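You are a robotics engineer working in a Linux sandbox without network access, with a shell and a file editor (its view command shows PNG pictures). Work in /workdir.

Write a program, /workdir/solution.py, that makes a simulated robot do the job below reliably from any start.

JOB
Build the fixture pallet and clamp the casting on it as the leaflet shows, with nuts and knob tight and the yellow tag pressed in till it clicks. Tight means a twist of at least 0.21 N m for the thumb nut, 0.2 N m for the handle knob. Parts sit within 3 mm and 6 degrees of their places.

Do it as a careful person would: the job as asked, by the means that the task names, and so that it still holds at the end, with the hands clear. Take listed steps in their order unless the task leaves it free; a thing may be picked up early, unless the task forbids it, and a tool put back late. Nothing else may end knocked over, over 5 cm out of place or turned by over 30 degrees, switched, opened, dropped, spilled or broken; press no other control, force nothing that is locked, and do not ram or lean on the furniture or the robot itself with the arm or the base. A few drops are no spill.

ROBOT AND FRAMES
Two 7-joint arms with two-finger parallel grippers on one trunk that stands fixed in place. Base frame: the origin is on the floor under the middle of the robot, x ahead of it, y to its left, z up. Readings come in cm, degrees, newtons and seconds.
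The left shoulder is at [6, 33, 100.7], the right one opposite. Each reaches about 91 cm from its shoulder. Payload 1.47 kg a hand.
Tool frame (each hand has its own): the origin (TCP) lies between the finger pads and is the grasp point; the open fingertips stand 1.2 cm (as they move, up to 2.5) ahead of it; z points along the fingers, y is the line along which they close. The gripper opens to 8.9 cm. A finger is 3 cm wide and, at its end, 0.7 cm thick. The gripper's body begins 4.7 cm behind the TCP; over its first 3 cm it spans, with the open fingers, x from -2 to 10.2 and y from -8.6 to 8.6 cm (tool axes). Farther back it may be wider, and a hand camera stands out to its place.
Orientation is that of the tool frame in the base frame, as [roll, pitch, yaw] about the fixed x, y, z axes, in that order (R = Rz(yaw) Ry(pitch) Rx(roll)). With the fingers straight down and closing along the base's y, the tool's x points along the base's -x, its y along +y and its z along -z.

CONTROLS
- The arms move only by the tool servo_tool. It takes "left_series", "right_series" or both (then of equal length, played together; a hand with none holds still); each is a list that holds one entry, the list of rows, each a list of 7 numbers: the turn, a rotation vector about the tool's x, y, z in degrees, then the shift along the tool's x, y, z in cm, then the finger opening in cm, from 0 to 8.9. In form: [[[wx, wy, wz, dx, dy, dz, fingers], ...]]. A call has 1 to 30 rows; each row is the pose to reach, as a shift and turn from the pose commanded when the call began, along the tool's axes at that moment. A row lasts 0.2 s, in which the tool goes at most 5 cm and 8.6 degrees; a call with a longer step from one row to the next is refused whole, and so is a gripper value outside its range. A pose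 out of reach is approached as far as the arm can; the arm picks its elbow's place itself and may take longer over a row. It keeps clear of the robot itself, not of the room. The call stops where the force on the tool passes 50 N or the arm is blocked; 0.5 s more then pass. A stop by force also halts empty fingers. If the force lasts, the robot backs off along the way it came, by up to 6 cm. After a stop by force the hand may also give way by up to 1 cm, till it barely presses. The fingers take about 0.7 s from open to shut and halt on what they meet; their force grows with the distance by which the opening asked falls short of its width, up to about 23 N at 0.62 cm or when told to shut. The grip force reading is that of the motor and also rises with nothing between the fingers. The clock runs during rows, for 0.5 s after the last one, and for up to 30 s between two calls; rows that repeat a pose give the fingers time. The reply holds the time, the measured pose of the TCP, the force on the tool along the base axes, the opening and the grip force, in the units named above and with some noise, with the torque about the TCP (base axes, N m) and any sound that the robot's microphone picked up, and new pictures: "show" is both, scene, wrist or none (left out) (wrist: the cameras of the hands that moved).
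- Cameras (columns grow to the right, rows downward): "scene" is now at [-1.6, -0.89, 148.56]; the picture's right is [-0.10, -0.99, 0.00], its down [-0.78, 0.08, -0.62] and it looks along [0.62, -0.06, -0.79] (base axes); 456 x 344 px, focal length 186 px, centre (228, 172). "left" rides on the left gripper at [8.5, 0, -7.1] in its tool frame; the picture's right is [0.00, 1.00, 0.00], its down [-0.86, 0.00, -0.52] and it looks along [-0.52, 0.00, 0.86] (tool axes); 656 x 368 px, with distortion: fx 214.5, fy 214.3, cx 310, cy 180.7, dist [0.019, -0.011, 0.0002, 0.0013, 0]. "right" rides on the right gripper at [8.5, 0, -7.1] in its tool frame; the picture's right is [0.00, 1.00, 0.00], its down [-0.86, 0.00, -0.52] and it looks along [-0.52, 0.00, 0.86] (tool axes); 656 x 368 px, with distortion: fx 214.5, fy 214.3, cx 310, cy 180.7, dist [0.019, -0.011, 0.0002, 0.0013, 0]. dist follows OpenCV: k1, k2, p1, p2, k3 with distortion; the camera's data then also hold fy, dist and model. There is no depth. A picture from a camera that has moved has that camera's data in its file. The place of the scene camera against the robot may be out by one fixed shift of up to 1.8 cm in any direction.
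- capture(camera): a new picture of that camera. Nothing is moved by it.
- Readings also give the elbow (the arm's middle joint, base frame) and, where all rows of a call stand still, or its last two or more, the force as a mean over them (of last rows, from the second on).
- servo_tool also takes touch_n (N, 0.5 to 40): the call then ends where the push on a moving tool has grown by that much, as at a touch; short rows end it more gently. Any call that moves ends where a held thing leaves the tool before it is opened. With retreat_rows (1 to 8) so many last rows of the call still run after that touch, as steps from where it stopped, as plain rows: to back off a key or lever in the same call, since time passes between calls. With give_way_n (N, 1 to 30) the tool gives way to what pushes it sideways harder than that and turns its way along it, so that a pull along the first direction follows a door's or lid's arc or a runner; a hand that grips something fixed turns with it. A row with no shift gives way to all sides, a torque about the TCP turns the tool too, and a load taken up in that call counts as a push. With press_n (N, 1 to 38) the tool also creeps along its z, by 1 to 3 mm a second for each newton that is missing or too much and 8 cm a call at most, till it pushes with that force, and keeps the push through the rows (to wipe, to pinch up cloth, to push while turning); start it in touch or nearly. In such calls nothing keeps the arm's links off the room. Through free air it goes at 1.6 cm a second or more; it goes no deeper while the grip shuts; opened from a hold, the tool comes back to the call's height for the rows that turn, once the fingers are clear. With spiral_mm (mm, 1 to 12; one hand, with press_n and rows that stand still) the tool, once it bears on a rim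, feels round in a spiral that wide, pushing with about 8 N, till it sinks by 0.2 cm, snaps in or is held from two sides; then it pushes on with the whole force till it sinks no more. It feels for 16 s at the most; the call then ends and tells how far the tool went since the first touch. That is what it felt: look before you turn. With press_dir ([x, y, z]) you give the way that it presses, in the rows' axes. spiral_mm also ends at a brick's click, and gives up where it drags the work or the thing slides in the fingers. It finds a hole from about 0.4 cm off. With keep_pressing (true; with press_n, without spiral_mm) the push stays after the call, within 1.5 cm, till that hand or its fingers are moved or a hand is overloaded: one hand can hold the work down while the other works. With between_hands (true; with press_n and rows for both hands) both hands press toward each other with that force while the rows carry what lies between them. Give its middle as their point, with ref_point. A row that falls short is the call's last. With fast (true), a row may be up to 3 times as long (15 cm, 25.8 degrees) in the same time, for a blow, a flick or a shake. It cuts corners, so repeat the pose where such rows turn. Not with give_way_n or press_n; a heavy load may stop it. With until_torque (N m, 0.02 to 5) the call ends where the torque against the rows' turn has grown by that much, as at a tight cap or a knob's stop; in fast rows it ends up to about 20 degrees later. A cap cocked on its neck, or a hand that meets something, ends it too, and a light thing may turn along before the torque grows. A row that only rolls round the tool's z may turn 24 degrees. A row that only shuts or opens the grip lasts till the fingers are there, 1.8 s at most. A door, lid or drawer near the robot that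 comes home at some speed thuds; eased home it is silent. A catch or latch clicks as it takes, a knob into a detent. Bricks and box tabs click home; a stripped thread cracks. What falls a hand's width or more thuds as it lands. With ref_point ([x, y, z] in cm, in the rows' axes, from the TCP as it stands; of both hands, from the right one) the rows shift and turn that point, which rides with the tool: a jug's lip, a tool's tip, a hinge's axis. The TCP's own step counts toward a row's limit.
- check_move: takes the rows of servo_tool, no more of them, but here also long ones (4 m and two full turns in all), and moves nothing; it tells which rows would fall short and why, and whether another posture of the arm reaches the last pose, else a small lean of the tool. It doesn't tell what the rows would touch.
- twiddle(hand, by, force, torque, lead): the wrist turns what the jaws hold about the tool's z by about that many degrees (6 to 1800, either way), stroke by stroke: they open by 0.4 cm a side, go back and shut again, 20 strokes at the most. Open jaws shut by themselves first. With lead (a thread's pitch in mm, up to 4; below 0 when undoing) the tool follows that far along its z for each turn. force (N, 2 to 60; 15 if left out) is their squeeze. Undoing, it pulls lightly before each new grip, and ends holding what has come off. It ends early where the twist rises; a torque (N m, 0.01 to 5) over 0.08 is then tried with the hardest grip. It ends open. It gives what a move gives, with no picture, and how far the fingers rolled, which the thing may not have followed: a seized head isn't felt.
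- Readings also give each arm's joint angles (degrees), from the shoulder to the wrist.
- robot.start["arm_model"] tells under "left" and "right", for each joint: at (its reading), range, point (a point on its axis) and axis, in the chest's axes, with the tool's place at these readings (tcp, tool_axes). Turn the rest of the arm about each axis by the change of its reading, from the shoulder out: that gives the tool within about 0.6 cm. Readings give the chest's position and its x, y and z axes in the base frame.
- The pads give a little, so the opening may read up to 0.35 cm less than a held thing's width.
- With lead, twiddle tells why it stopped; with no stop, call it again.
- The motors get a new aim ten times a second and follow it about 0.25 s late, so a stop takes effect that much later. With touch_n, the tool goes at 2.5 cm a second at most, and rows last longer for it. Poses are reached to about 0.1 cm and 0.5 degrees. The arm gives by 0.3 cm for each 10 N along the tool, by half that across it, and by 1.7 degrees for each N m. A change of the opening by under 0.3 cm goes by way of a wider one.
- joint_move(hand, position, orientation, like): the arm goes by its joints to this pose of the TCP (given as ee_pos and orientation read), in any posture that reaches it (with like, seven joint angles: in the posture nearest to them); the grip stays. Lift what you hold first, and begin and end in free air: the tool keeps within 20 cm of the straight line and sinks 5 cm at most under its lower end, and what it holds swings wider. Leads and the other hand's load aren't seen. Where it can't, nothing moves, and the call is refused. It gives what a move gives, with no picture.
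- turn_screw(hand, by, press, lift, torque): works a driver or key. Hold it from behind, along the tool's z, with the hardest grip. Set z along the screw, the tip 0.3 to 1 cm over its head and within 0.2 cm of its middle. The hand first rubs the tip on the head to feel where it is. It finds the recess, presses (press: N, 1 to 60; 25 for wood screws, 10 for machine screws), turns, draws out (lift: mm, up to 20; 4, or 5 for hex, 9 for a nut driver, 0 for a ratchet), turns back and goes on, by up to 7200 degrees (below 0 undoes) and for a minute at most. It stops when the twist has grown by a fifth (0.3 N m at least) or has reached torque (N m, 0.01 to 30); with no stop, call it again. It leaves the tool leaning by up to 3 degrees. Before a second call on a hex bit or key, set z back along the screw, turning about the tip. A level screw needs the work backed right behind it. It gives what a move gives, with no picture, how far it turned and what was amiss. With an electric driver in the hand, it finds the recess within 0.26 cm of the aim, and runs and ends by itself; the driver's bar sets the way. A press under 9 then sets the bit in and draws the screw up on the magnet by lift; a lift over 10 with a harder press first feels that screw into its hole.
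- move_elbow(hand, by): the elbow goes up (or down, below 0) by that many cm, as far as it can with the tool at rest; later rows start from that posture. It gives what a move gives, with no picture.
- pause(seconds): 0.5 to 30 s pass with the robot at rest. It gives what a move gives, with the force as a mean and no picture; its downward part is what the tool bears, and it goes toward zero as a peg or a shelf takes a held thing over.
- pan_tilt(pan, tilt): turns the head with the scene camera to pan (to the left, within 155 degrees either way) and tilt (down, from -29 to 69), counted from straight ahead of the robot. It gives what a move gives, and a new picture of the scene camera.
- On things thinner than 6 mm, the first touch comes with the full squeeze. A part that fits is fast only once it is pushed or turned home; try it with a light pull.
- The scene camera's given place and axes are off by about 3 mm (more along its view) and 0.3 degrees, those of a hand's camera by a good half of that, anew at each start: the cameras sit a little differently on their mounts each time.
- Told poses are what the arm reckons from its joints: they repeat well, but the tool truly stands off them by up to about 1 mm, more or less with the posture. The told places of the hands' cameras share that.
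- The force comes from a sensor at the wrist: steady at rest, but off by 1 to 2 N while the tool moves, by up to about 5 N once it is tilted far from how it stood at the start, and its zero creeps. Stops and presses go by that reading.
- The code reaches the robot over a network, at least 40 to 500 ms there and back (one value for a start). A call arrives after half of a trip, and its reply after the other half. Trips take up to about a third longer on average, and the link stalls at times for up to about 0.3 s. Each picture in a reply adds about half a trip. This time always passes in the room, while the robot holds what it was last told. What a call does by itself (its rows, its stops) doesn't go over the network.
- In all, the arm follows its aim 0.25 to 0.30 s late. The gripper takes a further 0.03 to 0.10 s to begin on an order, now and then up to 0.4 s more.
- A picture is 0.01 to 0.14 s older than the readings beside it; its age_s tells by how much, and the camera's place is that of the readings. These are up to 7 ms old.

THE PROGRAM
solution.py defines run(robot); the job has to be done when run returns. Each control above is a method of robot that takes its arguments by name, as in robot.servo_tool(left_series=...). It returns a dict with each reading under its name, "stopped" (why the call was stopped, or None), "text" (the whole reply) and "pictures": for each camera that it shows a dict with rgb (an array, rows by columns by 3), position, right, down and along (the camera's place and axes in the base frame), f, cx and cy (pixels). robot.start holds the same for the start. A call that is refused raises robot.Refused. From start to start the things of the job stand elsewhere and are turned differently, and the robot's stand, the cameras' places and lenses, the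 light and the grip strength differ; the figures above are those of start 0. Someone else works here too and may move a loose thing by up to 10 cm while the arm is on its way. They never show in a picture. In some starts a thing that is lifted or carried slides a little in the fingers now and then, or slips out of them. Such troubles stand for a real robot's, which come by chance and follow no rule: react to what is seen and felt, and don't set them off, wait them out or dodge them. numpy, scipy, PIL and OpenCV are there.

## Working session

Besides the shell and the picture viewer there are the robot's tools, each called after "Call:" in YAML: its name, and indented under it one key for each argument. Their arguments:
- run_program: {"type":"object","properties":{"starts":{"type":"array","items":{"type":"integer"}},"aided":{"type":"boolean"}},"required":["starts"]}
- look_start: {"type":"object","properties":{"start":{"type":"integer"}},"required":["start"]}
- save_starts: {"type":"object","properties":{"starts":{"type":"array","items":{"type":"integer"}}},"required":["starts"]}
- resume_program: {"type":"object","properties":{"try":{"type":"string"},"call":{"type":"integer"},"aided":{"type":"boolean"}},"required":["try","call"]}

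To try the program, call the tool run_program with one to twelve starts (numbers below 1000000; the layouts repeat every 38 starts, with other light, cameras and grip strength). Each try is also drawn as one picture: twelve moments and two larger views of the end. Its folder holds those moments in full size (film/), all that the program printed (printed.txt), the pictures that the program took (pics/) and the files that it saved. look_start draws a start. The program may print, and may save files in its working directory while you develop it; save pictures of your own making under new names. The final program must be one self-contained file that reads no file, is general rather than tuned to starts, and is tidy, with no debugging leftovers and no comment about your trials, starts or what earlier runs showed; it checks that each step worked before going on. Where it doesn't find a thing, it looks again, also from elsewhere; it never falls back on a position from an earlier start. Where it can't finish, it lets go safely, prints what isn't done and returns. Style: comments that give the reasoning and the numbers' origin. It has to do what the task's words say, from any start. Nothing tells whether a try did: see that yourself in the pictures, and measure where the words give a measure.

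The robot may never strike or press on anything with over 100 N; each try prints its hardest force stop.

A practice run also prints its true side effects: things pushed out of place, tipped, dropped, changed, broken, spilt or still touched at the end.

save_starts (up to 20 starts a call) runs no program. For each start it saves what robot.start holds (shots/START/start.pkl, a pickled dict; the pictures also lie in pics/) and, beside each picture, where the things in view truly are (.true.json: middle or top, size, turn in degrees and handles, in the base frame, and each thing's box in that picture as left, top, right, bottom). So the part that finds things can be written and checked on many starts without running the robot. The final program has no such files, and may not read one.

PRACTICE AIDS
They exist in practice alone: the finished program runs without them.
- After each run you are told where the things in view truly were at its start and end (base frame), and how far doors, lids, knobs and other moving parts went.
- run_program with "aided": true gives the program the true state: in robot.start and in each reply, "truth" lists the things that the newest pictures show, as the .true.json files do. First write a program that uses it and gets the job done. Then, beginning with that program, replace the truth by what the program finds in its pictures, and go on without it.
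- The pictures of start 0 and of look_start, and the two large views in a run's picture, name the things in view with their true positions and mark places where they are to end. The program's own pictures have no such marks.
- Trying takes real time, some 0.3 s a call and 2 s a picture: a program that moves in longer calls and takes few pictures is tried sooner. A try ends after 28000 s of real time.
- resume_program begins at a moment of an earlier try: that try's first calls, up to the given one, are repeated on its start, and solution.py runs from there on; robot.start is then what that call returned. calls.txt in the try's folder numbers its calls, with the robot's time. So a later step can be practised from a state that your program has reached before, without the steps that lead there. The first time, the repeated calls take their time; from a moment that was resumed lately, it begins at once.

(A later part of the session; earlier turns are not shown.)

Call:
run_program:
  starts: [1,3,4,6,8,9,11,12,21,22,24,33]
  aided: true

```text
start 1: the program ran to its end; ended at 50 s after 29 calls; force stops 0; side effects: none; picture: runs/011_start1/film.png
truly, at the start (base frame, cm): rest post middle [58.5, -25.0, 77.8], turned -55.0 degrees; rest post middle [77.3, -37.4, 77.3], turned 23.0 degrees; rest post middle [47.7, -48.1, 77.3], turned -151.0 degrees; rest post middle [75.7, -17.6, 77.3], turned 96.0 degrees; centre pillar middle [50.7, -16.7, 77.9], turned 45.0 degrees; locating spigot middle [43.9, 18.4, 75.5], turned 78.0 degrees; datum ball middle [43.0, -11.2, 76.7], turned 123.0 degrees; handle block middle [46.8, 28.5, 75.1], turned 8.0 degrees; casting middle [66.6, 38.9, 75.7], turned 93.0 degrees; clamp sleeve middle [66.0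, -32.0, 80.1], turned -90.0 degrees; clamp finger middle [72.0, -12.3, 74.5], turned 56.0 degrees; clamp washer middle [42.5, -32.0, 76.6], turned -90.0 degrees; clamp sleeve middle [66.0, -39.0, 80.1], turned -90.0 degrees; clamp finger middle [36.1, -18.7, 74.9], turned 94.0 degrees; clamp washer middle [42.5, -39.0, 76.6], turned -90.0 degrees; thumb nut middle [55.7, 15.4, 74.8], turned 10.0 degrees
truly, at the end (base frame, cm): rest post middle [58.5, -25.0, 77.8], turned -55.0 degrees; rest post middle [77.3, -37.4, 77.3], turned 23.0 degrees; rest post middle [47.7, -48.1, 77.3], turned -151.0 degrees; rest post middle [75.7, -17.6, 77.3], turned 96.0 degrees; centre pillar middle [50.7, -16.7, 77.9], turned 45.0 degrees; locating spigot middle [43.9, 18.4, 75.5], turned 78.0 degrees; datum ball middle [43.0, -11.2, 76.7], turned 123.0 degrees; handle block middle [46.8, 28.5, 75.1], turned 8.0 degrees; casting middle [66.6, 38.9, 75.7], turned 93.0 degrees; clamp sleeve middle [66.0, -32.0, 80.1], turned -90.0 degrees; clamp finger middle [72.0, -12.3, 74.5], turned 56.0 degrees; clamp washer middle [42.5, -32.0, 76.6], turned -90.0 degrees; clamp sleeve middle [66.0, -39.0, 80.1], turned -90.0 degrees; clamp finger middle [36.1, -18.7, 74.9], turned 94.0 degrees; clamp washer middle [42.5, -39.0, 76.6], turned -90.0 degrees; thumb nut middle [55.7, 15.4, 74.8], turned 10.0 degrees
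pallet [60.    2.25  0.  ] 0.7453808
18 73

start 3: the program ran to its end; ended at 55 s after 29 calls; force stops 0; side effects: none; picture: runs/011_start3/film.png
truly, at the start (base frame, cm): rest post middle [36.5, -8.4, 77.3], turned 179.0 degrees; rest post middle [57.3, -36.0, 77.3], turned 54.0 degrees; rest post middle [68.8, -2.0, 77.3], turned -146.0 degrees; rest post middle [62.4, -38.5, 77.3], turned -124.0 degrees; centre pillar middle [73.9, -23.0, 76.3], turned -33.0 degrees; locating spigot middle [42.4, 33.7, 75.5], turned -92.0 degrees; datum ball middle [49.5, -33.9, 76.7], turned -1.0 degrees; handle block middle [46.0, 48.2, 75.1], turned 142.0 degrees; casting middle [67.0, 48.2, 75.7], turned 84.0 degrees; clamp sleeve middle [66.0, -22.0, 80.1], turned -90.0 degrees; clamp finger middle [51.8, -27.0, 76.1], turned 116.0 degrees; clamp washer middle [42.5, -22.0, 76.6], turned -90.0 degrees; clamp sleeve middle [66.0, -29.0, 80.1], turned -90.0 degrees; clamp finger middle [46.8, -3.1, 75.3], turned 146.0 degrees; clamp washer middle [42.5, -29.0, 76.6], turned -90.0 degrees; thumb nut middle [36.3, 0.7, 74.8], turned -49.0 degrees
truly, at the end (base frame, cm): rest post middle [36.5, -8.4, 77.3], turned 179.0 degrees; rest post middle [57.3, -36.0, 77.3], turned 54.0 degrees; rest post middle [68.8, -2.0, 77.3], turned -146.0 degrees; rest post middle [62.4, -38.5, 77.3], turned -124.0 degrees; centre pillar middle [73.9, -23.0, 76.3], turned -33.0 degrees; locating spigot middle [42.4, 33.7, 75.5], turned -92.0 degrees; datum ball middle [49.5, -33.9, 76.7], turned -1.0 degrees; handle block middle [46.0, 48.2, 75.1], turned 142.0 degrees; casting middle [67.0, 48.2, 75.7], turned 84.0 degrees; clamp sleeve middle [66.0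, -22.0, 80.1], turned -90.0 degrees; clamp finger middle [51.8, -27.0, 76.1], turned 116.0 degrees; clamp washer middle [42.5, -22.0, 76.6], turned -90.0 degrees; clamp sleeve middle [66.0, -29.0, 80.1], turned -90.0 degrees; clamp finger middle [46.8, -3.1, 75.3], turned 146.0 degrees; clamp washer middle [42.5, -29.0, 76.6], turned -90.0 degrees; thumb nut middle [36.3, 0.7, 74.8], turned -49.0 degrees
pallet [58.   11.25  0.  ] 0.8204438
17 79

start 4: the program ran to its end; ended at 50 s after 29 calls; force stops 0; side effects: none; picture: runs/011_start4/film.png
truly, at the start (base frame, cm): rest post middle [41.4, 9.0, 77.3], turned -45.0 degrees; rest post middle [57.8, -37.4, 77.3], turned 15.0 degrees; rest post middle [66.9, -1.2, 77.3], turned -127.0 degrees; rest post middle [63.5, -29.0, 77.8], turned -90.0 degrees; centre pillar middle [50.1, -36.2, 76.3], turned 149.0 degrees; locating spigot middle [48.0, 30.0, 75.5], turned -31.0 degrees; datum ball middle [81.8, -19.8, 76.7], turned 10.0 degrees; handle block middle [58.3, 50.8, 75.1], turned 7.0 degrees; casting middle [67.9, 33.7, 75.7], turned -93.0 degrees; clamp sleeve middle [71.0, -22.0, 80.1], turned -90.0 degrees; clamp finger middle [50.9, -5.1, 76.1], turned 38.0 degrees; clamp washer middle [47.5, -22.0, 76.6], turned -90.0 degrees; clamp sleeve middle [71.0, -29.0, 80.1], turned -90.0 degrees; clamp finger middle [55.8, -28.1, 76.1], turned -1.0 degrees; clamp washer middle [47.5, -29.0, 76.6], turned -90.0 degrees; thumb nut middle [75.6, -22.9, 75.3], turned 71.0 degrees
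truly, at the end (base frame, cm): rest post middle [41.4, 9.0, 77.3], turned -45.0 degrees; rest post middle [57.8, -37.4, 77.3], turned 15.0 degrees; rest post middle [66.9, -1.2, 77.3], turned -127.0 degrees; rest post middle [63.5, -29.0, 77.8], turned -90.0 degrees; centre pillar middle [50.1, -36.2, 76.3], turned 149.0 degrees; locating spigot middle [48.0, 30.0, 75.5], turned -31.0 degrees; datum ball middle [81.8, -19.8, 76.7], turned 10.0 degrees; handle block middle [58.3, 50.8, 75.1], turned 7.0 degrees; casting middle [67.9, 33.7, 75.7], turned -93.0 degrees; clamp sleeve middle [71.0, -22.0, 80.1], turned -90.0 degrees; clamp finger middle [50.9, -5.1, 76.1], turned 38.0 degrees; clamp washer middle [47.5, -22.0, 76.6], turned -90.0 degrees; clamp sleeve middle [71.0, -29.0, 80.1], turned -90.0 degrees; clamp finger middle [55.8, -28.1, 76.1], turned -1.0 degrees; clamp washer middle [47.5, -29.0, 76.6], turned -90.0 degrees; thumb nut middle [75.6, -22.9, 75.3], turned 71.0 degrees
pallet [64.5  11.75  0.  ] 0.75281304
19 76

start 6: the program ran to its end; ended at 51 s after 29 calls; force stops 0; side effects: none; picture: runs/011_start6/film.png
truly, at the start (base frame, cm): rest post middle [67.5, -43.4, 77.3], turned -150.0 degrees; rest post middle [83.4, 5.7, 77.3], turned -81.0 degrees; rest post middle [59.0, -42.0, 77.3], turned 129.0 degrees; rest post middle [46.1, -23.3, 77.3], turned 124.0 degrees; centre pillar middle [60.6, -18.9, 77.9], turned -149.0 degrees; locating spigot middle [54.9, 55.8, 75.5], turned -9.0 degrees; datum ball middle [83.2, -29.5, 76.7], turned 56.0 degrees; handle block middle [52.6, 45.1, 75.1], turned -1.0 degrees; casting middle [74.0, 46.8, 75.7], turned 84.0 degrees; clamp sleeve middle [76.0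, -22.0, 80.1], turned -90.0 degrees; clamp finger middle [65.1, -36.7, 74.5], turned -131.0 degrees; clamp washer middle [52.5, -22.0, 76.6], turned -90.0 degrees; clamp sleeve middle [76.0, -29.0, 80.1], turned -90.0 degrees; clamp finger middle [56.4, -1.7, 74.5], turned 145.0 degrees; clamp washer middle [52.5, -29.0, 76.6], turned -90.0 degrees; thumb nut middle [68.0, 22.6, 74.8], turned -2.0 degrees
truly, at the end (base frame, cm): rest post middle [67.5, -43.4, 77.3], turned -150.0 degrees; rest post middle [83.4, 5.7, 77.3], turned -81.0 degrees; rest post middle [59.0, -42.0, 77.3], turned 129.0 degrees; rest post middle [46.1, -23.3, 77.3], turned 124.0 degrees; centre pillar middle [60.6, -18.9, 77.9], turned -149.0 degrees; locating spigot middle [54.9, 55.8, 75.5], turned -9.0 degrees; datum ball middle [83.2, -29.5, 76.7], turned 56.0 degrees; handle block middle [52.6, 45.1, 75.1], turned -1.0 degrees; casting middle [74.0, 46.8, 75.7], turned 84.0 degrees; clamp sleeve middle [76.0, -22.0, 80.1], turned -90.0 degrees; clamp finger middle [65.1, -36.7, 74.5], turned -131.0 degrees; clamp washer middle [52.5, -22.0, 76.6], turned -90.0 degrees; clamp sleeve middle [76.0, -29.0, 80.1], turned -90.0 degrees; clamp finger middle [56.4, -1.7, 74.5], turned 145.0 degrees; clamp washer middle [52.5, -29.0, 76.6], turned -90.0 degrees; thumb nut middle [68.0, 22.6, 74.8], turned -2.0 degrees
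pallet [68.5  11.25  0.  ] 0.73235846
17 75

start 8: the program ran to its end; ended at 64 s after 29 calls; force stops 0; side effects: none; picture: runs/011_start8/film.png
truly, at the start (base frame, cm): rest post middle [36.9, -4.5, 77.3], turned 102.0 degrees; rest post middle [76.5, -5.3, 77.3], turned -58.0 degrees; rest post middle [58.3, -46.6, 75.1], turned 177.0 degrees; rest post middle [71.7, -12.9, 77.3], turned 49.0 degrees; centre pillar middle [52.9, -10.8, 75.8], turned 4.0 degrees; locating spigot middle [47.1, 19.1, 75.5], turned 6.0 degrees; datum ball middle [74.7, -40.7, 76.7], turned -67.0 degrees; handle block middle [47.3, 35.3, 75.1], turned -119.0 degrees; casting middle [64.9, 31.0, 75.7], turned -86.0 degrees; clamp sleeve middle [66.0, -32.0, 80.1], turned -90.0 degrees; clamp finger middle [46.0, -12.4, 74.5], turned -177.0 degrees; clamp washer middle [42.5, -32.0, 76.6], turned -90.0 degrees; clamp sleeve middle [66.0, -39.0, 80.1], turned -90.0 degrees; clamp finger middle [50.2, -44.9, 74.5], turned 50.0 degrees; clamp washer middle [42.5, -39.0, 76.6], turned -90.0 degrees; thumb nut middle [71.7, -28.8, 74.8], turned 21.0 degrees
truly, at the end (base frame, cm): rest post middle [36.9, -4.5, 77.3], turned 102.0 degrees; rest post middle [76.5, -5.3, 77.3], turned -58.0 degrees; rest post middle [58.3, -46.6, 75.1], turned 177.0 degrees; rest post middle [71.7, -12.9, 77.3], turned 49.0 degrees; centre pillar middle [52.9, -10.8, 75.8], turned 4.0 degrees; locating spigot middle [47.1, 19.1, 75.5], turned 6.0 degrees; datum ball middle [74.7, -40.7, 76.7], turned -67.0 degrees; handle block middle [47.3, 35.3, 75.1], turned -119.0 degrees; casting middle [64.9, 31.0, 75.7], turned -86.0 degrees; clamp sleeve middle [66.0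, -32.0, 80.1], turned -90.0 degrees; clamp finger middle [46.0, -12.4, 74.5], turned -177.0 degrees; clamp washer middle [42.5, -32.0, 76.6], turned -90.0 degrees; clamp sleeve middle [66.0, -39.0, 80.1], turned -90.0 degrees; clamp finger middle [50.2, -44.9, 74.5], turned 50.0 degrees; clamp washer middle [42.5, -39.0, 76.6], turned -90.0 degrees; thumb nut middle [71.7, -28.8, 74.8], turned 21.0 degrees
pallet [58.    0.75  0.  ] 0.8023149
18 84

start 9: the program ran to its end; ended at 63 s after 29 calls; force stops 0; side effects: none; picture: runs/011_start9/film.png
truly, at the start (base frame, cm): rest post middle [63.5, -20.0, 77.8], turned -13.0 degrees; rest post middle [82.5, -19.7, 77.3], turned 147.0 degrees; rest post middle [54.4, -44.2, 77.3], turned 13.0 degrees; rest post middle [62.1, -6.1, 77.3], turned -96.0 degrees; centre pillar middle [79.9, -16.8, 75.7], turned -72.0 degrees; locating spigot middle [43.4, 24.9, 75.5], turned 44.0 degrees; datum ball middle [82.0, 10.2, 76.7], turned -99.0 degrees; handle block middle [45.7, 50.5, 75.1], turned 79.0 degrees; casting middle [69.3, 40.9, 75.7], turned 11.0 degrees; clamp sleeve middle [71.0, -27.0, 80.1], turned -90.0 degrees; clamp finger middle [42.4, -21.2, 75.6], turned 180.0 degrees; clamp washer middle [47.5, -27.0, 76.6], turned -90.0 degrees; clamp sleeve middle [71.0, -34.0, 80.1], turned -90.0 degrees; clamp finger middle [48.1, -8.1, 74.5], turned -15.0 degrees; clamp washer middle [47.5, -34.0, 76.6], turned -90.0 degrees; thumb nut middle [49.6, -18.8, 76.4], turned -161.0 degrees
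truly, at the end (base frame, cm): rest post middle [63.5, -20.0, 77.8], turned -13.0 degrees; rest post middle [82.5, -19.7, 77.3], turned 147.0 degrees; rest post middle [54.4, -44.2, 77.3], turned 13.0 degrees; rest post middle [62.1, -6.1, 77.3], turned -96.0 degrees; centre pillar middle [79.9, -16.8, 75.7], turned -72.0 degrees; locating spigot middle [43.4, 24.9, 75.5], turned 44.0 degrees; datum ball middle [82.0, 10.2, 76.7], turned -99.0 degrees; handle block middle [45.7, 50.5, 75.1], turned 79.0 degrees; casting middle [69.3, 40.9, 75.7], turned 11.0 degrees; clamp sleeve middle [71.0, -27.0, 80.1], turned -90.0 degrees; clamp finger middle [42.4, -21.2, 75.6], turned 180.0 degrees; clamp washer middle [47.5, -27.0, 76.6], turned -90.0 degrees; clamp sleeve middle [71.0, -34.0, 80.1], turned -90.0 degrees; clamp finger middle [48.1, -8.1, 74.5], turned -15.0 degrees; clamp washer middle [47.5, -34.0, 76.6], turned -90.0 degrees; thumb nut middle [49.6, -18.8, 76.4], turned -161.0 degrees
pallet [63.5   6.75  0.  ] 0.75479406
17 85

start 11: the program ran to its end; ended at 61 s after 29 calls; force stops 0; side effects: none; picture: runs/011_start11/film.png
truly, at the start (base frame, cm): rest post middle [42.9, -26.5, 77.3], turned 83.0 degrees; rest post middle [72.4, -41.0, 75.1], turned -1.0 degrees; rest post middle [81.9, -12.0, 75.1], turned 92.0 degrees; rest post middle [50.3, -41.2, 77.3], turned -170.0 degrees; centre pillar middle [83.3, -34.9, 75.7], turned -96.0 degrees; locating spigot middle [45.4, 35.6, 75.5], turned -31.0 degrees; datum ball middle [67.1, -6.4, 76.7], turned -91.0 degrees; handle block middle [55.1, 52.9, 75.1], turned 28.0 degrees; casting middle [66.0, 28.5, 75.7], turned 7.0 degrees; clamp sleeve middle [74.2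, -26.5, 80.1], turned -89.0 degrees; clamp finger middle [41.5, -6.3, 74.5], turned 95.0 degrees; clamp washer middle [50.7, -26.8, 76.6], turned -89.0 degrees; clamp sleeve middle [74.3, -33.5, 80.1], turned -89.0 degrees; clamp finger middle [56.1, -11.8, 76.1], turned 126.0 degrees; clamp washer middle [50.8, -33.8, 76.6], turned -89.0 degrees; thumb nut middle [45.1, -12.9, 74.8], turned 84.0 degrees
truly, at the end (base frame, cm): rest post middle [42.9, -26.5, 77.3], turned 83.0 degrees; rest post middle [72.4, -41.0, 75.1], turned -1.0 degrees; rest post middle [81.9, -12.0, 75.1], turned 92.0 degrees; rest post middle [50.3, -41.2, 77.3], turned -170.0 degrees; centre pillar middle [83.3, -34.9, 75.7], turned -96.0 degrees; locating spigot middle [45.4, 35.6, 75.5], turned -31.0 degrees; datum ball middle [67.1, -6.4, 76.7], turned -91.0 degrees; handle block middle [55.1, 52.9, 75.1], turned 28.0 degrees; casting middle [66.0, 28.5, 75.7], turned 7.0 degrees; clamp sleeve middle [74.2, -26.5, 80.1], turned -89.0 degrees; clamp finger middle [41.5, -6.3, 74.5], turned 95.0 degrees; clamp washer middle [50.7, -26.8, 76.6], turned -89.0 degrees; clamp sleeve middle [74.3, -33.5, 80.1], turned -89.0 degrees; clamp finger middle [56.1, -11.8, 76.1], turned 126.0 degrees; clamp washer middle [50.8, -33.8, 76.6], turned -89.0 degrees; thumb nut middle [45.1, -12.9, 74.8], turned 84.0 degrees
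pallet [63.    7.25  0.  ] 0.7785625
18 79

start 12: the program ran to its end; ended at 54 s after 29 calls; force stops 0; side effects: none; picture: runs/011_start12/film.png
truly, at the start (base frame, cm): rest post middle [35.5, 13.6, 77.3], turned -124.0 degrees; rest post middle [46.7, -42.4, 77.3], turned -47.0 degrees; rest post middle [60.9, -45.3, 77.3], turned -16.0 degrees; rest post middle [74.9, -40.6, 77.3], turned 92.0 degrees; centre pillar middle [56.7, -40.1, 76.3], turned -17.0 degrees; locating spigot middle [45.4, 22.9, 75.5], turned -155.0 degrees; datum ball middle [73.2, -29.7, 76.7], turned 24.0 degrees; handle block middle [41.5, 35.2, 75.1], turned 154.0 degrees; casting middle [66.6, 45.5, 75.7], turned 111.0 degrees; clamp sleeve middle [66.0, -27.0, 80.1], turned -90.0 degrees; clamp finger middle [52.5, -11.8, 76.1], turned -113.0 degrees; clamp washer middle [42.5, -27.0, 76.6], turned -90.0 degrees; clamp sleeve middle [66.0, -34.0, 80.1], turned -90.0 degrees; clamp finger middle [37.3, -7.8, 74.5], turned 118.0 degrees; clamp washer middle [42.5, -34.0, 76.6], turned -90.0 degrees; thumb nut middle [62.3, -8.4, 75.4], turned -20.0 degrees
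truly, at the end (base frame, cm): rest post middle [35.5, 13.6, 77.3], turned -124.0 degrees; rest post middle [46.7, -42.4, 77.3], turned -47.0 degrees; rest post middle [60.9, -45.3, 77.3], turned -16.0 degrees; rest post middle [74.9, -40.6, 77.3], turned 92.0 degrees; centre pillar middle [56.7, -40.1, 76.3], turned -17.0 degrees; locating spigot middle [45.4, 22.9, 75.5], turned -155.0 degrees; datum ball middle [73.2, -29.7, 76.7], turned 24.0 degrees; handle block middle [41.5, 35.2, 75.1], turned 154.0 degrees; casting middle [66.6, 45.5, 75.7], turned 111.0 degrees; clamp sleeve middle [66.0, -27.0, 80.1], turned -90.0 degrees; clamp finger middle [52.5, -11.8, 76.1], turned -113.0 degrees; clamp washer middle [42.5, -27.0, 76.6], turned -90.0 degrees; clamp sleeve middle [66.0, -34.0, 80.1], turned -90.0 degrees; clamp finger middle [37.3, -7.8, 74.5], turned 118.0 degrees; clamp washer middle [42.5, -34.0, 76.6], turned -90.0 degrees; thumb nut middle [62.3, -8.4, 75.4], turned -20.0 degrees
pallet [58.    6.75  0.  ] 0.75756234
18 74

start 21: the program ran to its end; ended at 51 s after 29 calls; force stops 0; side effects: none; picture: runs/011_start21/film.png
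truly, at the start (base frame, cm): rest post middle [68.8, -4.2, 75.1], turned -74.0 degrees; rest post middle [70.6, -0.8, 77.3], turned 127.0 degrees; rest post middle [30.6, -5.5, 77.3], turned -153.0 degrees; rest post middle [70.0, -20.9, 77.3], turned 29.0 degrees; centre pillar middle [43.4, -12.2, 77.9], turned 179.0 degrees; locating spigot middle [37.0, 28.5, 75.5], turned -151.0 degrees; datum ball middle [70.6, 11.8, 76.7], turned -82.0 degrees; handle block middle [38.3, 45.8, 75.1], turned -124.0 degrees; casting middle [57.7, 36.5, 75.7], turned -102.0 degrees; clamp sleeve middle [61.0, -22.0, 80.1], turned -90.0 degrees; clamp finger middle [44.3, -2.3, 74.5], turned 35.0 degrees; clamp washer middle [37.5, -22.0, 76.6], turned -90.0 degrees; clamp sleeve middle [61.0, -29.0, 80.1], turned -90.0 degrees; clamp finger middle [50.5, -14.2, 76.1], turned -108.0 degrees; clamp washer middle [37.5, -29.0, 76.6], turned -90.0 degrees; thumb nut middle [55.3, -33.6, 74.8], turned 31.0 degrees
truly, at the end (base frame, cm): rest post middle [68.8, -4.2, 75.1], turned -74.0 degrees; rest post middle [70.6, -0.8, 77.3], turned 127.0 degrees; rest post middle [30.6, -5.5, 77.3], turned -153.0 degrees; rest post middle [70.0, -20.9, 77.3], turned 29.0 degrees; centre pillar middle [43.4, -12.2, 77.9], turned 179.0 degrees; locating spigot middle [37.0, 28.5, 75.5], turned -151.0 degrees; datum ball middle [70.6, 11.8, 76.7], turned -82.0 degrees; handle block middle [38.3, 45.8, 75.1], turned -124.0 degrees; casting middle [57.7, 36.5, 75.7], turned -102.0 degrees; clamp sleeve middle [61.0, -22.0, 80.1], turned -90.0 degrees; clamp finger middle [44.3, -2.3, 74.5], turned 35.0 degrees; clamp washer middle [37.5, -22.0, 76.6], turned -90.0 degrees; clamp sleeve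 middle [61.0, -29.0, 80.1], turned -90.0 degrees; clamp finger middle [50.5, -14.2, 76.1], turned -108.0 degrees; clamp washer middle [37.5, -29.0, 76.6], turned -90.0 degrees; thumb nut middle [55.3, -33.6, 74.8], turned 31.0 degrees
pallet [53.5  11.25  0.  ] 0.8217916
17 69

start 22: the program ran to its end; ended at 50 s after 29 calls; force stops 0; side effects: none; picture: runs/011_start22/film.png
truly, at the start (base frame, cm): rest post middle [60.2, -36.5, 75.1], turned -180.0 degrees; rest post middle [37.4, -37.8, 77.3], turned -72.0 degrees; rest post middle [48.1, -39.9, 77.3], turned -147.0 degrees; rest post middle [74.8, 2.4, 77.3], turned -87.0 degrees; centre pillar middle [39.5, -2.9, 76.3], turned 122.0 degrees; locating spigot middle [43.1, 34.5, 75.5], turned 69.0 degrees; datum ball middle [72.8, -3.0, 76.7], turned 96.0 degrees; handle block middle [44.5, 47.6, 75.1], turned -127.0 degrees; casting middle [67.3, 47.1, 75.7], turned 160.0 degrees; clamp sleeve middle [66.0, -22.0, 80.1], turned -90.0 degrees; clamp finger middle [58.5, -1.3, 74.5], turned 107.0 degrees; clamp washer middle [42.5, -22.0, 76.6], turned -90.0 degrees; clamp sleeve middle [66.0, -29.0, 80.1], turned -90.0 degrees; clamp finger middle [40.0, -10.8, 76.1], turned 102.0 degrees; clamp washer middle [42.5, -29.0, 76.6], turned -90.0 degrees; thumb nut middle [64.4, -11.6, 76.4], turned -48.0 degrees
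truly, at the end (base frame, cm): rest post middle [60.2, -36.5, 75.1], turned -180.0 degrees; rest post middle [37.4, -37.8, 77.3], turned -72.0 degrees; rest post middle [48.1, -39.9, 77.3], turned -147.0 degrees; rest post middle [74.8, 2.4, 77.3], turned -87.0 degrees; centre pillar middle [39.5, -2.9, 76.3], turned 122.0 degrees; locating spigot middle [43.1, 34.5, 75.5], turned 69.0 degrees; datum ball middle [72.8, -3.0, 76.7], turned 96.0 degrees; handle block middle [44.5, 47.6, 75.1], turned -127.0 degrees; casting middle [67.3, 47.1, 75.7], turned 160.0 degrees; clamp sleeve middle [66.0, -22.0, 80.1], turned -90.0 degrees; clamp finger middle [58.5, -1.3, 74.5], turned 107.0 degrees; clamp washer middle [42.5, -22.0, 76.6], turned -90.0 degrees; clamp sleeve middle [66.0, -29.0, 80.1], turned -90.0 degrees; clamp finger middle [40.0, -10.8, 76.1], turned 102.0 degrees; clamp washer middle [42.5, -29.0, 76.6], turned -90.0 degrees; thumb nut middle [64.4, -11.6, 76.4], turned -48.0 degrees
pallet [57.5  11.75  0.  ] 0.81292987
17 70

start 24: the program ran to its end; ended at 46 s after 29 calls; force stops 0; side effects: none; picture: runs/011_start24/film.png
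truly, at the start (base frame, cm): rest post middle [68.9, -17.8, 77.3], turned -12.0 degrees; rest post middle [37.9, 0.5, 75.1], turned 176.0 degrees; rest post middle [49.7, -43.1, 77.3], turned -151.0 degrees; rest post middle [44.2, -41.2, 77.3], turned 28.0 degrees; centre pillar middle [61.9, -1.2, 75.7], turned 4.0 degrees; locating spigot middle [37.6, 25.7, 75.5], turned 94.0 degrees; datum ball middle [66.2, -24.6, 76.7], turned 1.0 degrees; handle block middle [37.6, 38.8, 75.1], turned -104.0 degrees; casting middle [60.8, 46.5, 75.7], turned 175.0 degrees; clamp sleeve middle [58.0, -21.6, 80.1], turned -92.0 degrees; clamp finger middle [39.5, -11.9, 76.1], turned -89.0 degrees; clamp washer middle [34.6, -21.0, 76.6], turned -92.0 degrees; clamp sleeve middle [57.9, -28.6, 80.1], turned -92.0 degrees; clamp finger middle [52.3, -29.7, 76.1], turned 85.0 degrees; clamp washer middle [34.4, -28.0, 76.6], turned -92.0 degrees; thumb nut middle [48.5, -6.6, 76.4], turned -70.0 degrees
truly, at the end (base frame, cm): rest post middle [68.9, -17.8, 77.3], turned -12.0 degrees; rest post middle [37.9, 0.5, 75.1], turned 176.0 degrees; rest post middle [49.7, -43.1, 77.3], turned -151.0 degrees; rest post middle [44.2, -41.2, 77.3], turned 28.0 degrees; centre pillar middle [61.9, -1.2, 75.7], turned 4.0 degrees; locating spigot middle [37.6, 25.7, 75.5], turned 94.0 degrees; datum ball middle [66.2, -24.6, 76.7], turned 1.0 degrees; handle block middle [37.6, 38.8, 75.1], turned -104.0 degrees; casting middle [60.8, 46.5, 75.7], turned 175.0 degrees; clamp sleeve middle [58.0, -21.6, 80.1], turned -92.0 degrees; clamp finger middle [39.5, -11.9, 76.1], turned -89.0 degrees; clamp washer middle [34.6, -21.0, 76.6], turned -92.0 degrees; clamp sleeve middle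 [57.9, -28.6, 80.1], turned -92.0 degrees; clamp finger middle [52.3, -29.7, 76.1], turned 85.0 degrees; clamp washer middle [34.4, -28.0, 76.6], turned -92.0 degrees; thumb nut middle [48.5, -6.6, 76.4], turned -70.0 degrees
pallet [54.   10.75  0.  ] 0.73145056
17 73

start 33: the program ran to its end; ended at 50 s after 29 calls; force stops 0; side effects: none; picture: runs/011_start33/film.png
truly, at the start (base frame, cm): rest post middle [54.0, -1.3, 77.3], turned -3.0 degrees; rest post middle [66.9, -38.6, 77.3], turned 110.0 degrees; rest post middle [73.8, -19.6, 77.3], turned 115.0 degrees; rest post middle [56.5, -37.3, 77.3], turned -173.0 degrees; centre pillar middle [45.5, -35.8, 76.3], turned -30.0 degrees; locating spigot middle [41.2, 26.6, 75.5], turned -37.0 degrees; datum ball middle [75.4, 2.2, 76.7], turned 109.0 degrees; handle block middle [43.0, 38.7, 75.1], turned -47.0 degrees; casting middle [62.1, 37.1, 75.7], turned -102.0 degrees; clamp sleeve middle [66.0, -22.0, 80.1], turned -90.0 degrees; clamp finger middle [52.2, -35.2, 74.5], turned 175.0 degrees; clamp washer middle [42.5, -22.0, 76.6], turned -90.0 degrees; clamp sleeve middle [66.0, -29.0, 80.1], turned -90.0 degrees; clamp finger middle [35.8, -13.8, 74.5], turned 77.0 degrees; clamp washer middle [42.5, -29.0, 76.6], turned -90.0 degrees; thumb nut middle [35.0, -35.3, 74.8], turned -169.0 degrees
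truly, at the end (base frame, cm): rest post middle [54.0, -1.3, 77.3], turned -3.0 degrees; rest post middle [66.9, -38.6, 77.3], turned 110.0 degrees; rest post middle [73.8, -19.6, 77.3], turned 115.0 degrees; rest post middle [56.5, -37.3, 77.3], turned -173.0 degrees; centre pillar middle [45.5, -35.8, 76.3], turned -30.0 degrees; locating spigot middle [41.2, 26.6, 75.5], turned -37.0 degrees; datum ball middle [75.4, 2.2, 76.7], turned 109.0 degrees; handle block middle [43.0, 38.7, 75.1], turned -47.0 degrees; casting middle [62.1, 37.1, 75.7], turned -102.0 degrees; clamp sleeve middle [66.0, -22.0, 80.1], turned -90.0 degrees; clamp finger middle [52.2, -35.2, 74.5], turned 175.0 degrees; clamp washer middle [42.5, -22.0, 76.6], turned -90.0 degrees; clamp sleeve middle [66.0, -29.0, 80.1], turned -90.0 degrees; clamp finger middle [35.8, -13.8, 74.5], turned 77.0 degrees; clamp washer middle [42.5, -29.0, 76.6], turned -90.0 degrees; thumb nut middle [35.0, -35.3, 74.8], turned -169.0 degrees
pallet [58.5  11.75  0.  ] 0.7451568
18 73
```

```bash
cd /workdir; cat runs/011_start1/moves.txt; tail -5 runs/011_start4/moves.txt
```

```text
(0, 0, 0) [0.03 0.06 0.05] [ 0.   -0.2   0.19]
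(0, 0, 0) [0.04 0.06 0.06] [ 0.   -0.2   0.19]
(0.03, 0, 0) [0.01 0.06 0.05] [ 0.   -0.2   0.19]
(0.06, 0, 0) [0.07 0.04 0.07] [ 0.   -0.2   0.19]
(0.09, 0, 0) [0.04 0.05 0.05] [ 0.   -0.2   0.19]
(0.12, 0, 0) [0.01 0.05 0.06] [ 0.   -0.2   0.19]
(0.06, 0, 0) [0.07 0.05 0.05] [ 0.   -0.2   0.19]
(0, 0, 0) [0.   0.06 0.03] [ 0.   -0.2   0.19]
(0, 0.05, 0) [0.02 0.   0.05] [ 0.   -0.2   0.19]
(0, 0.1, 0) [0.02 0.05 0.06] [ 0.   -0.2   0.19]
(0, 0, 0) [0.04 0.05 0.05] [ 0.   -0.2   0.19]
(0, 0, -1) [0.04 0.1  0.08] [-0.1  -0.1   0.19]
(0, 0, -2) [0.08 0.04 0.  ] [ 0.1  -0.2   0.19]
(0, 0, 0) [-0.04  0.   -0.05] [ 0.   -0.2   0.19]
(0, 0, -1) [0.06 0.04 0.08] [ 0.   -0.2   0.19]
(0, 0, -2) [0.07 0.06 0.01] [ 0.1  -0.2   0.19]
pause [0.07 0.06 0.06]
(0, 0, -2) [ 0.05 -0.1  -0.04] [ 0.   -0.1   0.04]
(0, 0, 0) [ 0.02 -0.1   0.  ] [ 0.   -0.1   0.04]
(0, 0, -1) [ 0.04 -0.11  0.04] [ 0.   -0.1   0.04]
(0, 0, -2) [ 0.07 -0.12  0.04] [ 0.   -0.1   0.04]
pause [ 0.06 -0.11 -0.04]
```

```bash
cd /workdir; ls; ls dev runs; cat dev/core.py; cat dev/cam.py; cat dev/exp.py
```

```text
dev
pics
runs
shots
solution.py
start0
dev:
base0.py
base1.py
cal14.pkl
cam.py
core.py
exp.py
m1.py
m2.py
m3.py

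runs:
002_start1
004_start0
005_start14
006_start14
007_start14
008_start0
008_start23
008_start32
008_start5
009_start14
010_start14
011_start1
011_start11
011_start12
011_start21
011_start22
011_start24
011_start3
011_start33
011_start4
011_start6
011_start8
011_start9
import numpy as np, cv2, pickle, time
from scipy.spatial.transform import Rotation as Rot
np.set_printoptions(precision=2, suppress=True, linewidth=200)
def rpy(o): return Rot.from_euler('xyz', o, degrees=True).as_matrix()
def turn(v): return Rot.from_rotvec(v, degrees=True).as_matrix()
def Rz(a): return turn([0, 0, a])
def Ry(a): return turn([0, a, 0])
def Rx(a): return turn([a, 0, 0])
DOWN = np.diag([-1., 1., -1.])
SH = {'left': np.array([6, 33, 100.7]), 'right': np.array([6, -33, 100.7])}
CAM = np.array([8.5, 0, -7.1])
def unit(v): return v / np.linalg.norm(v)
def split(R):
    z = R[:, 2]; ax = np.cross([0, 0, -1.], z); s = np.linalg.norm(ax)
    lean = ax / s * np.degrees(np.arctan2(s, -z[2])) if s > 1e-9 else np.zeros(3)
    Y = turn(-lean) @ R @ DOWN
    return lean, np.degrees(np.arctan2(Y[1, 0], Y[0, 0]))
def posture(name, p, R):
    z = R[:, 2]; F = p - 24.7 * z - SH[name]
    u = unit(np.array([F[0], F[1], 0]) + 20 * np.array([z[0], z[1], 0]))
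    for _ in range(8):
        W = F - 7.6 * u; d = np.linalg.norm(W); r = np.hypot(W[0], W[1])
        e = np.arctan2(W[2], r) - np.arccos(np.clip((35.1**2 + d * d - 29.77**2) / (2 * 35.1 * d), -1, 1)) - np.radians(12.7)
        f = np.array([W[0] / r * np.cos(e), W[1] / r * np.cos(e), np.sin(e)])
        u = unit(f - (f @ z) * z)
    return np.array([d, np.degrees(np.arccos(f @ z)), np.degrees(np.arctan2(u @ R[:, 1], u @ R[:, 0]))])
class Arm:
    def __init__(s, robot, name):
        s.robot, s.name = robot, name
        s.take(robot.start); s.p, s.R = s.mp, s.mR
        s.g = min(8.9, robot.start[name + '_finger_gap'])
        if robot.start[name + '_grip_force'] > 3: s.g = 0.
    def take(s, r):
        s.last = r
        s.mp = np.array(r[s.name + '_ee_pos'], float); s.mR = rpy(r[s.name + '_orientation'])
        s.q = np.array(r[s.name + '_joint angles']); s.gap = r[s.name + '_finger_gap']
        s.F = np.array(r[s.name + '_force']); s.T = np.array(r[s.name + '_torque']); s.grip = r[s.name + '_grip_force']
        return r
    def az(s, p): return np.degrees(np.arctan2(p[1] - SH[s.name][1], p[0] - SH[s.name][0]))
    def rows(s, P):
        return [[[float(v) for v in (*Rot.from_matrix(s.R.T @ R).as_rotvec(degrees=True), *(s.R.T @ (p - s.p)), s.g)] for p, R in P]]
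    def done(s, r, P, free=True):
        s.take(r); s.p, s.R = P[-1]
        if r['stopped'] or not free or np.linalg.norm(s.mp - s.p) > 0.5: s.p, s.R = s.mp, s.mR
    def path(s, p, R, step=4.5, ang=8.0, n=None):
        l0, y0 = split(s.R); l1, y1 = split(R)
        j7 = s.q[6] if s.name == 'left' else -s.q[6]
        want = posture(s.name, p, R)[2]
        dy = (y1 - y0 + 180) % 360 - 180
        if abs(dy) > 20 or np.linalg.norm(p - s.p) > 10:
            dy += 360 * np.round((want - j7 + s.az(p) - s.az(s.p) - dy) / 360)
        n = n or int(max(1, np.ceil(np.linalg.norm(p - s.p) / step), np.ceil((abs(dy) + np.linalg.norm(l1 - l0)) / ang)))
        return [(s.p + (p - s.p) * t, turn(l0 + (l1 - l0) * t) @ Rz(y0 + dy * t) @ DOWN) for t in np.arange(1, n + 1) / n]
    def go(s, p=None, R=None, g=None, step=4.5, ang=8.0, hold=0, **kw):
        p = s.p if p is None else np.array(p, float)
        R = s.R if R is None else R
        if g is not None: s.g = g
        P = s.path(p, R, step, ang)
        P += [P[-1]] * hold
        for i in range(0, len(P), 20):
            r = s.robot.servo_tool(**{s.name + '_series': s.rows(P[i:i + 20])}, **kw)
            s.done(r, P[i:i + 20], not ({'press_n', 'give_way_n'} & set(kw)))
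            if r['stopped']: break
        if (r['stopped'] and 'touch_n' not in kw) or (np.linalg.norm(s.mp - p) > 0.5 and not kw):
            print('SHORT', s.name, r['stopped'], s.mp, p, s.q, extra(r))
        return r
    def pic(s):
        return s.robot.capture(camera=s.name)['pictures'][s.name]
    def out(s, p, lean, rel=180):
        return Rz(s.az(p)) @ Ry(-lean) @ Rz(rel) @ DOWN
def both(goals, show=None):
    n = max(len(a.path(np.array(p, float), R)) for a, p, R in goals)
    PP = [a.path(np.array(p, float), R, n=n) for a, p, R in goals]
    for i in range(0, n, 20):
        kw = {'show': show} if show and i + 20 >= n else {}
        r = goals[0][0].robot.servo_tool(**{a.name + '_series': a.rows(P[i:i + 20]) for (a, _, _), P in zip(goals, PP)}, **kw)
        for (a, _, _), P in zip(goals, PP): a.done(r, P[i:i + 20])
    for a, p, R in goals:
        if np.linalg.norm(a.mp - p) > .5: print('SHORT', a.name, a.mp, p, a.q, extra(r))
    return r
def extra(r):
    return ' | '.join(l for l in r['text'].split('\n') if not l.startswith(('left_', 'right_', 'chest', 'head', 'time_s', 'left joints', 'right joints')))
import numpy as np, cv2, json
def load(path):
    d=json.load(open(path.replace('.png','.json')))
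    d={k:(np.array(v,float) if isinstance(v,list) else v) for k,v in d.items()}
    d['rgb']=cv2.imread(path)[:,:,::-1].copy()
    return d
def KD(c):
    return np.array([[c['f'],0,c['cx']],[0,c.get('fy',c['f']),c['cy']],[0,0,1.]]), np.array(c.get('dist',np.zeros(5)),float)
def axes(c): return np.array([c['right'],c['down'],c['along']],float)
def proj(c,P):
    P=np.asarray(P,float); sh=P.shape[:-1]
    q=(P.reshape(-1,3)-c['position'])@axes(c).T
    K,D=KD(c)
    x=q[:,0]/q[:,2]; y=q[:,1]/q[:,2]; r2=x*x+y*y
    k=1+D[0]*r2+D[1]*r2*r2
    xd=x*k+2*D[2]*x*y+D[3]*(r2+2*x*x); yd=y*k+D[2]*(r2+2*y*y)+2*D[3]*x*y
    return np.stack([K[0,0]*xd+K[0,2],K[1,1]*yd+K[1,2]],-1).reshape(sh+(2,))
def ray(c,uv):
    K,D=KD(c); uv=np.asarray(uv,float); sh=uv.shape[:-1]
    n=cv2.undistortPoints(uv.reshape(-1,1,2),K,D).reshape(-1,2)
    d=np.c_[n,np.ones(len(n))]@axes(c)
    return (d/np.linalg.norm(d,axis=1)[:,None]).reshape(sh+(3,))
def onz(c,uv,z):
    d=ray(c,uv); t=(z-c['position'][2])/d[...,2]
    return c['position']+d*t[...,None]
def tri(obs):
    A=np.zeros((3,3));b=np.zeros(3)
    for c,uv in obs:
        d=ray(c,uv); M=np.eye(3)-np.outer(d,d); A+=M; b+=M@c['position']
    return np.linalg.solve(A,b)
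def ortho(c,o,ex,ey,w,h,s):
    u,v=np.meshgrid((np.arange(int(w*s))+.5)/s,(np.arange(int(h*s))+.5)/s)
    P=np.array(o)+u[...,None]*np.array(ex)+v[...,None]*np.array(ey)
    m=proj(c,P).astype(np.float32)
    return cv2.remap(c['rgb'],m[...,0],m[...,1],cv2.INTER_CUBIC)
def save(p,im): cv2.imwrite(p,np.ascontiguousarray(im[:,:,::-1]) if im.ndim==3 else im)
def tip(g): return 2.5 - 5.5 + np.sqrt(5.5**2 - ((g - 1.7) / 2)**2)
def show(tag, A, r=None):
    print(f'{tag}: t={A.last["time_s"]} p={A.mp} F={A.F} T={A.T} gap={A.gap} grip={A.grip} j7={A.q[6]}', extra(r or A.last).replace("; the commanded pose now lies on the row's line, as far along as the tool got", '')[:420])
def pick(A, xy, yaw, tipz, w, op=None, safe=93):
    R = Rz(yaw) @ DOWN
    A.go([A.p[0], A.p[1], max(A.p[2], safe)])
    A.go([*xy, safe], R, g=op or w + 1.6)
    A.go([*xy, tipz + tip(w) + 2])
    A.go([*xy, tipz + tip(w)], step=1)
    A.go(g=0); show('grip', A)
    A.go([*xy, safe])
def place(A, xy, yaw, z, w, above=2.0, safe=93, force=8, release=True, **kw):
    """z: TCP height expected at the seat"""
    R = Rz(yaw) @ DOWN
    A.go([A.p[0], A.p[1], max(A.p[2], safe)])
    A.go([*xy, safe], R)
    A.go([*xy, z + above + .5]); show('over', A)
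    A.go([*xy, z - .4], step=.3, touch_n=3); show(f'touch (seat {z:.2f})', A)
    A.go(hold=3, press_n=force, **kw); show('press', A)
    if release:
        A.go(g=w + 1.2); A.go([*A.p[:2], safe])
def sidelook(L, R, P):
    R.go(P, Rz(180) @ DOWN)
    c = L.pic(); print('side', R.mp, R.gap); R.pic()
```

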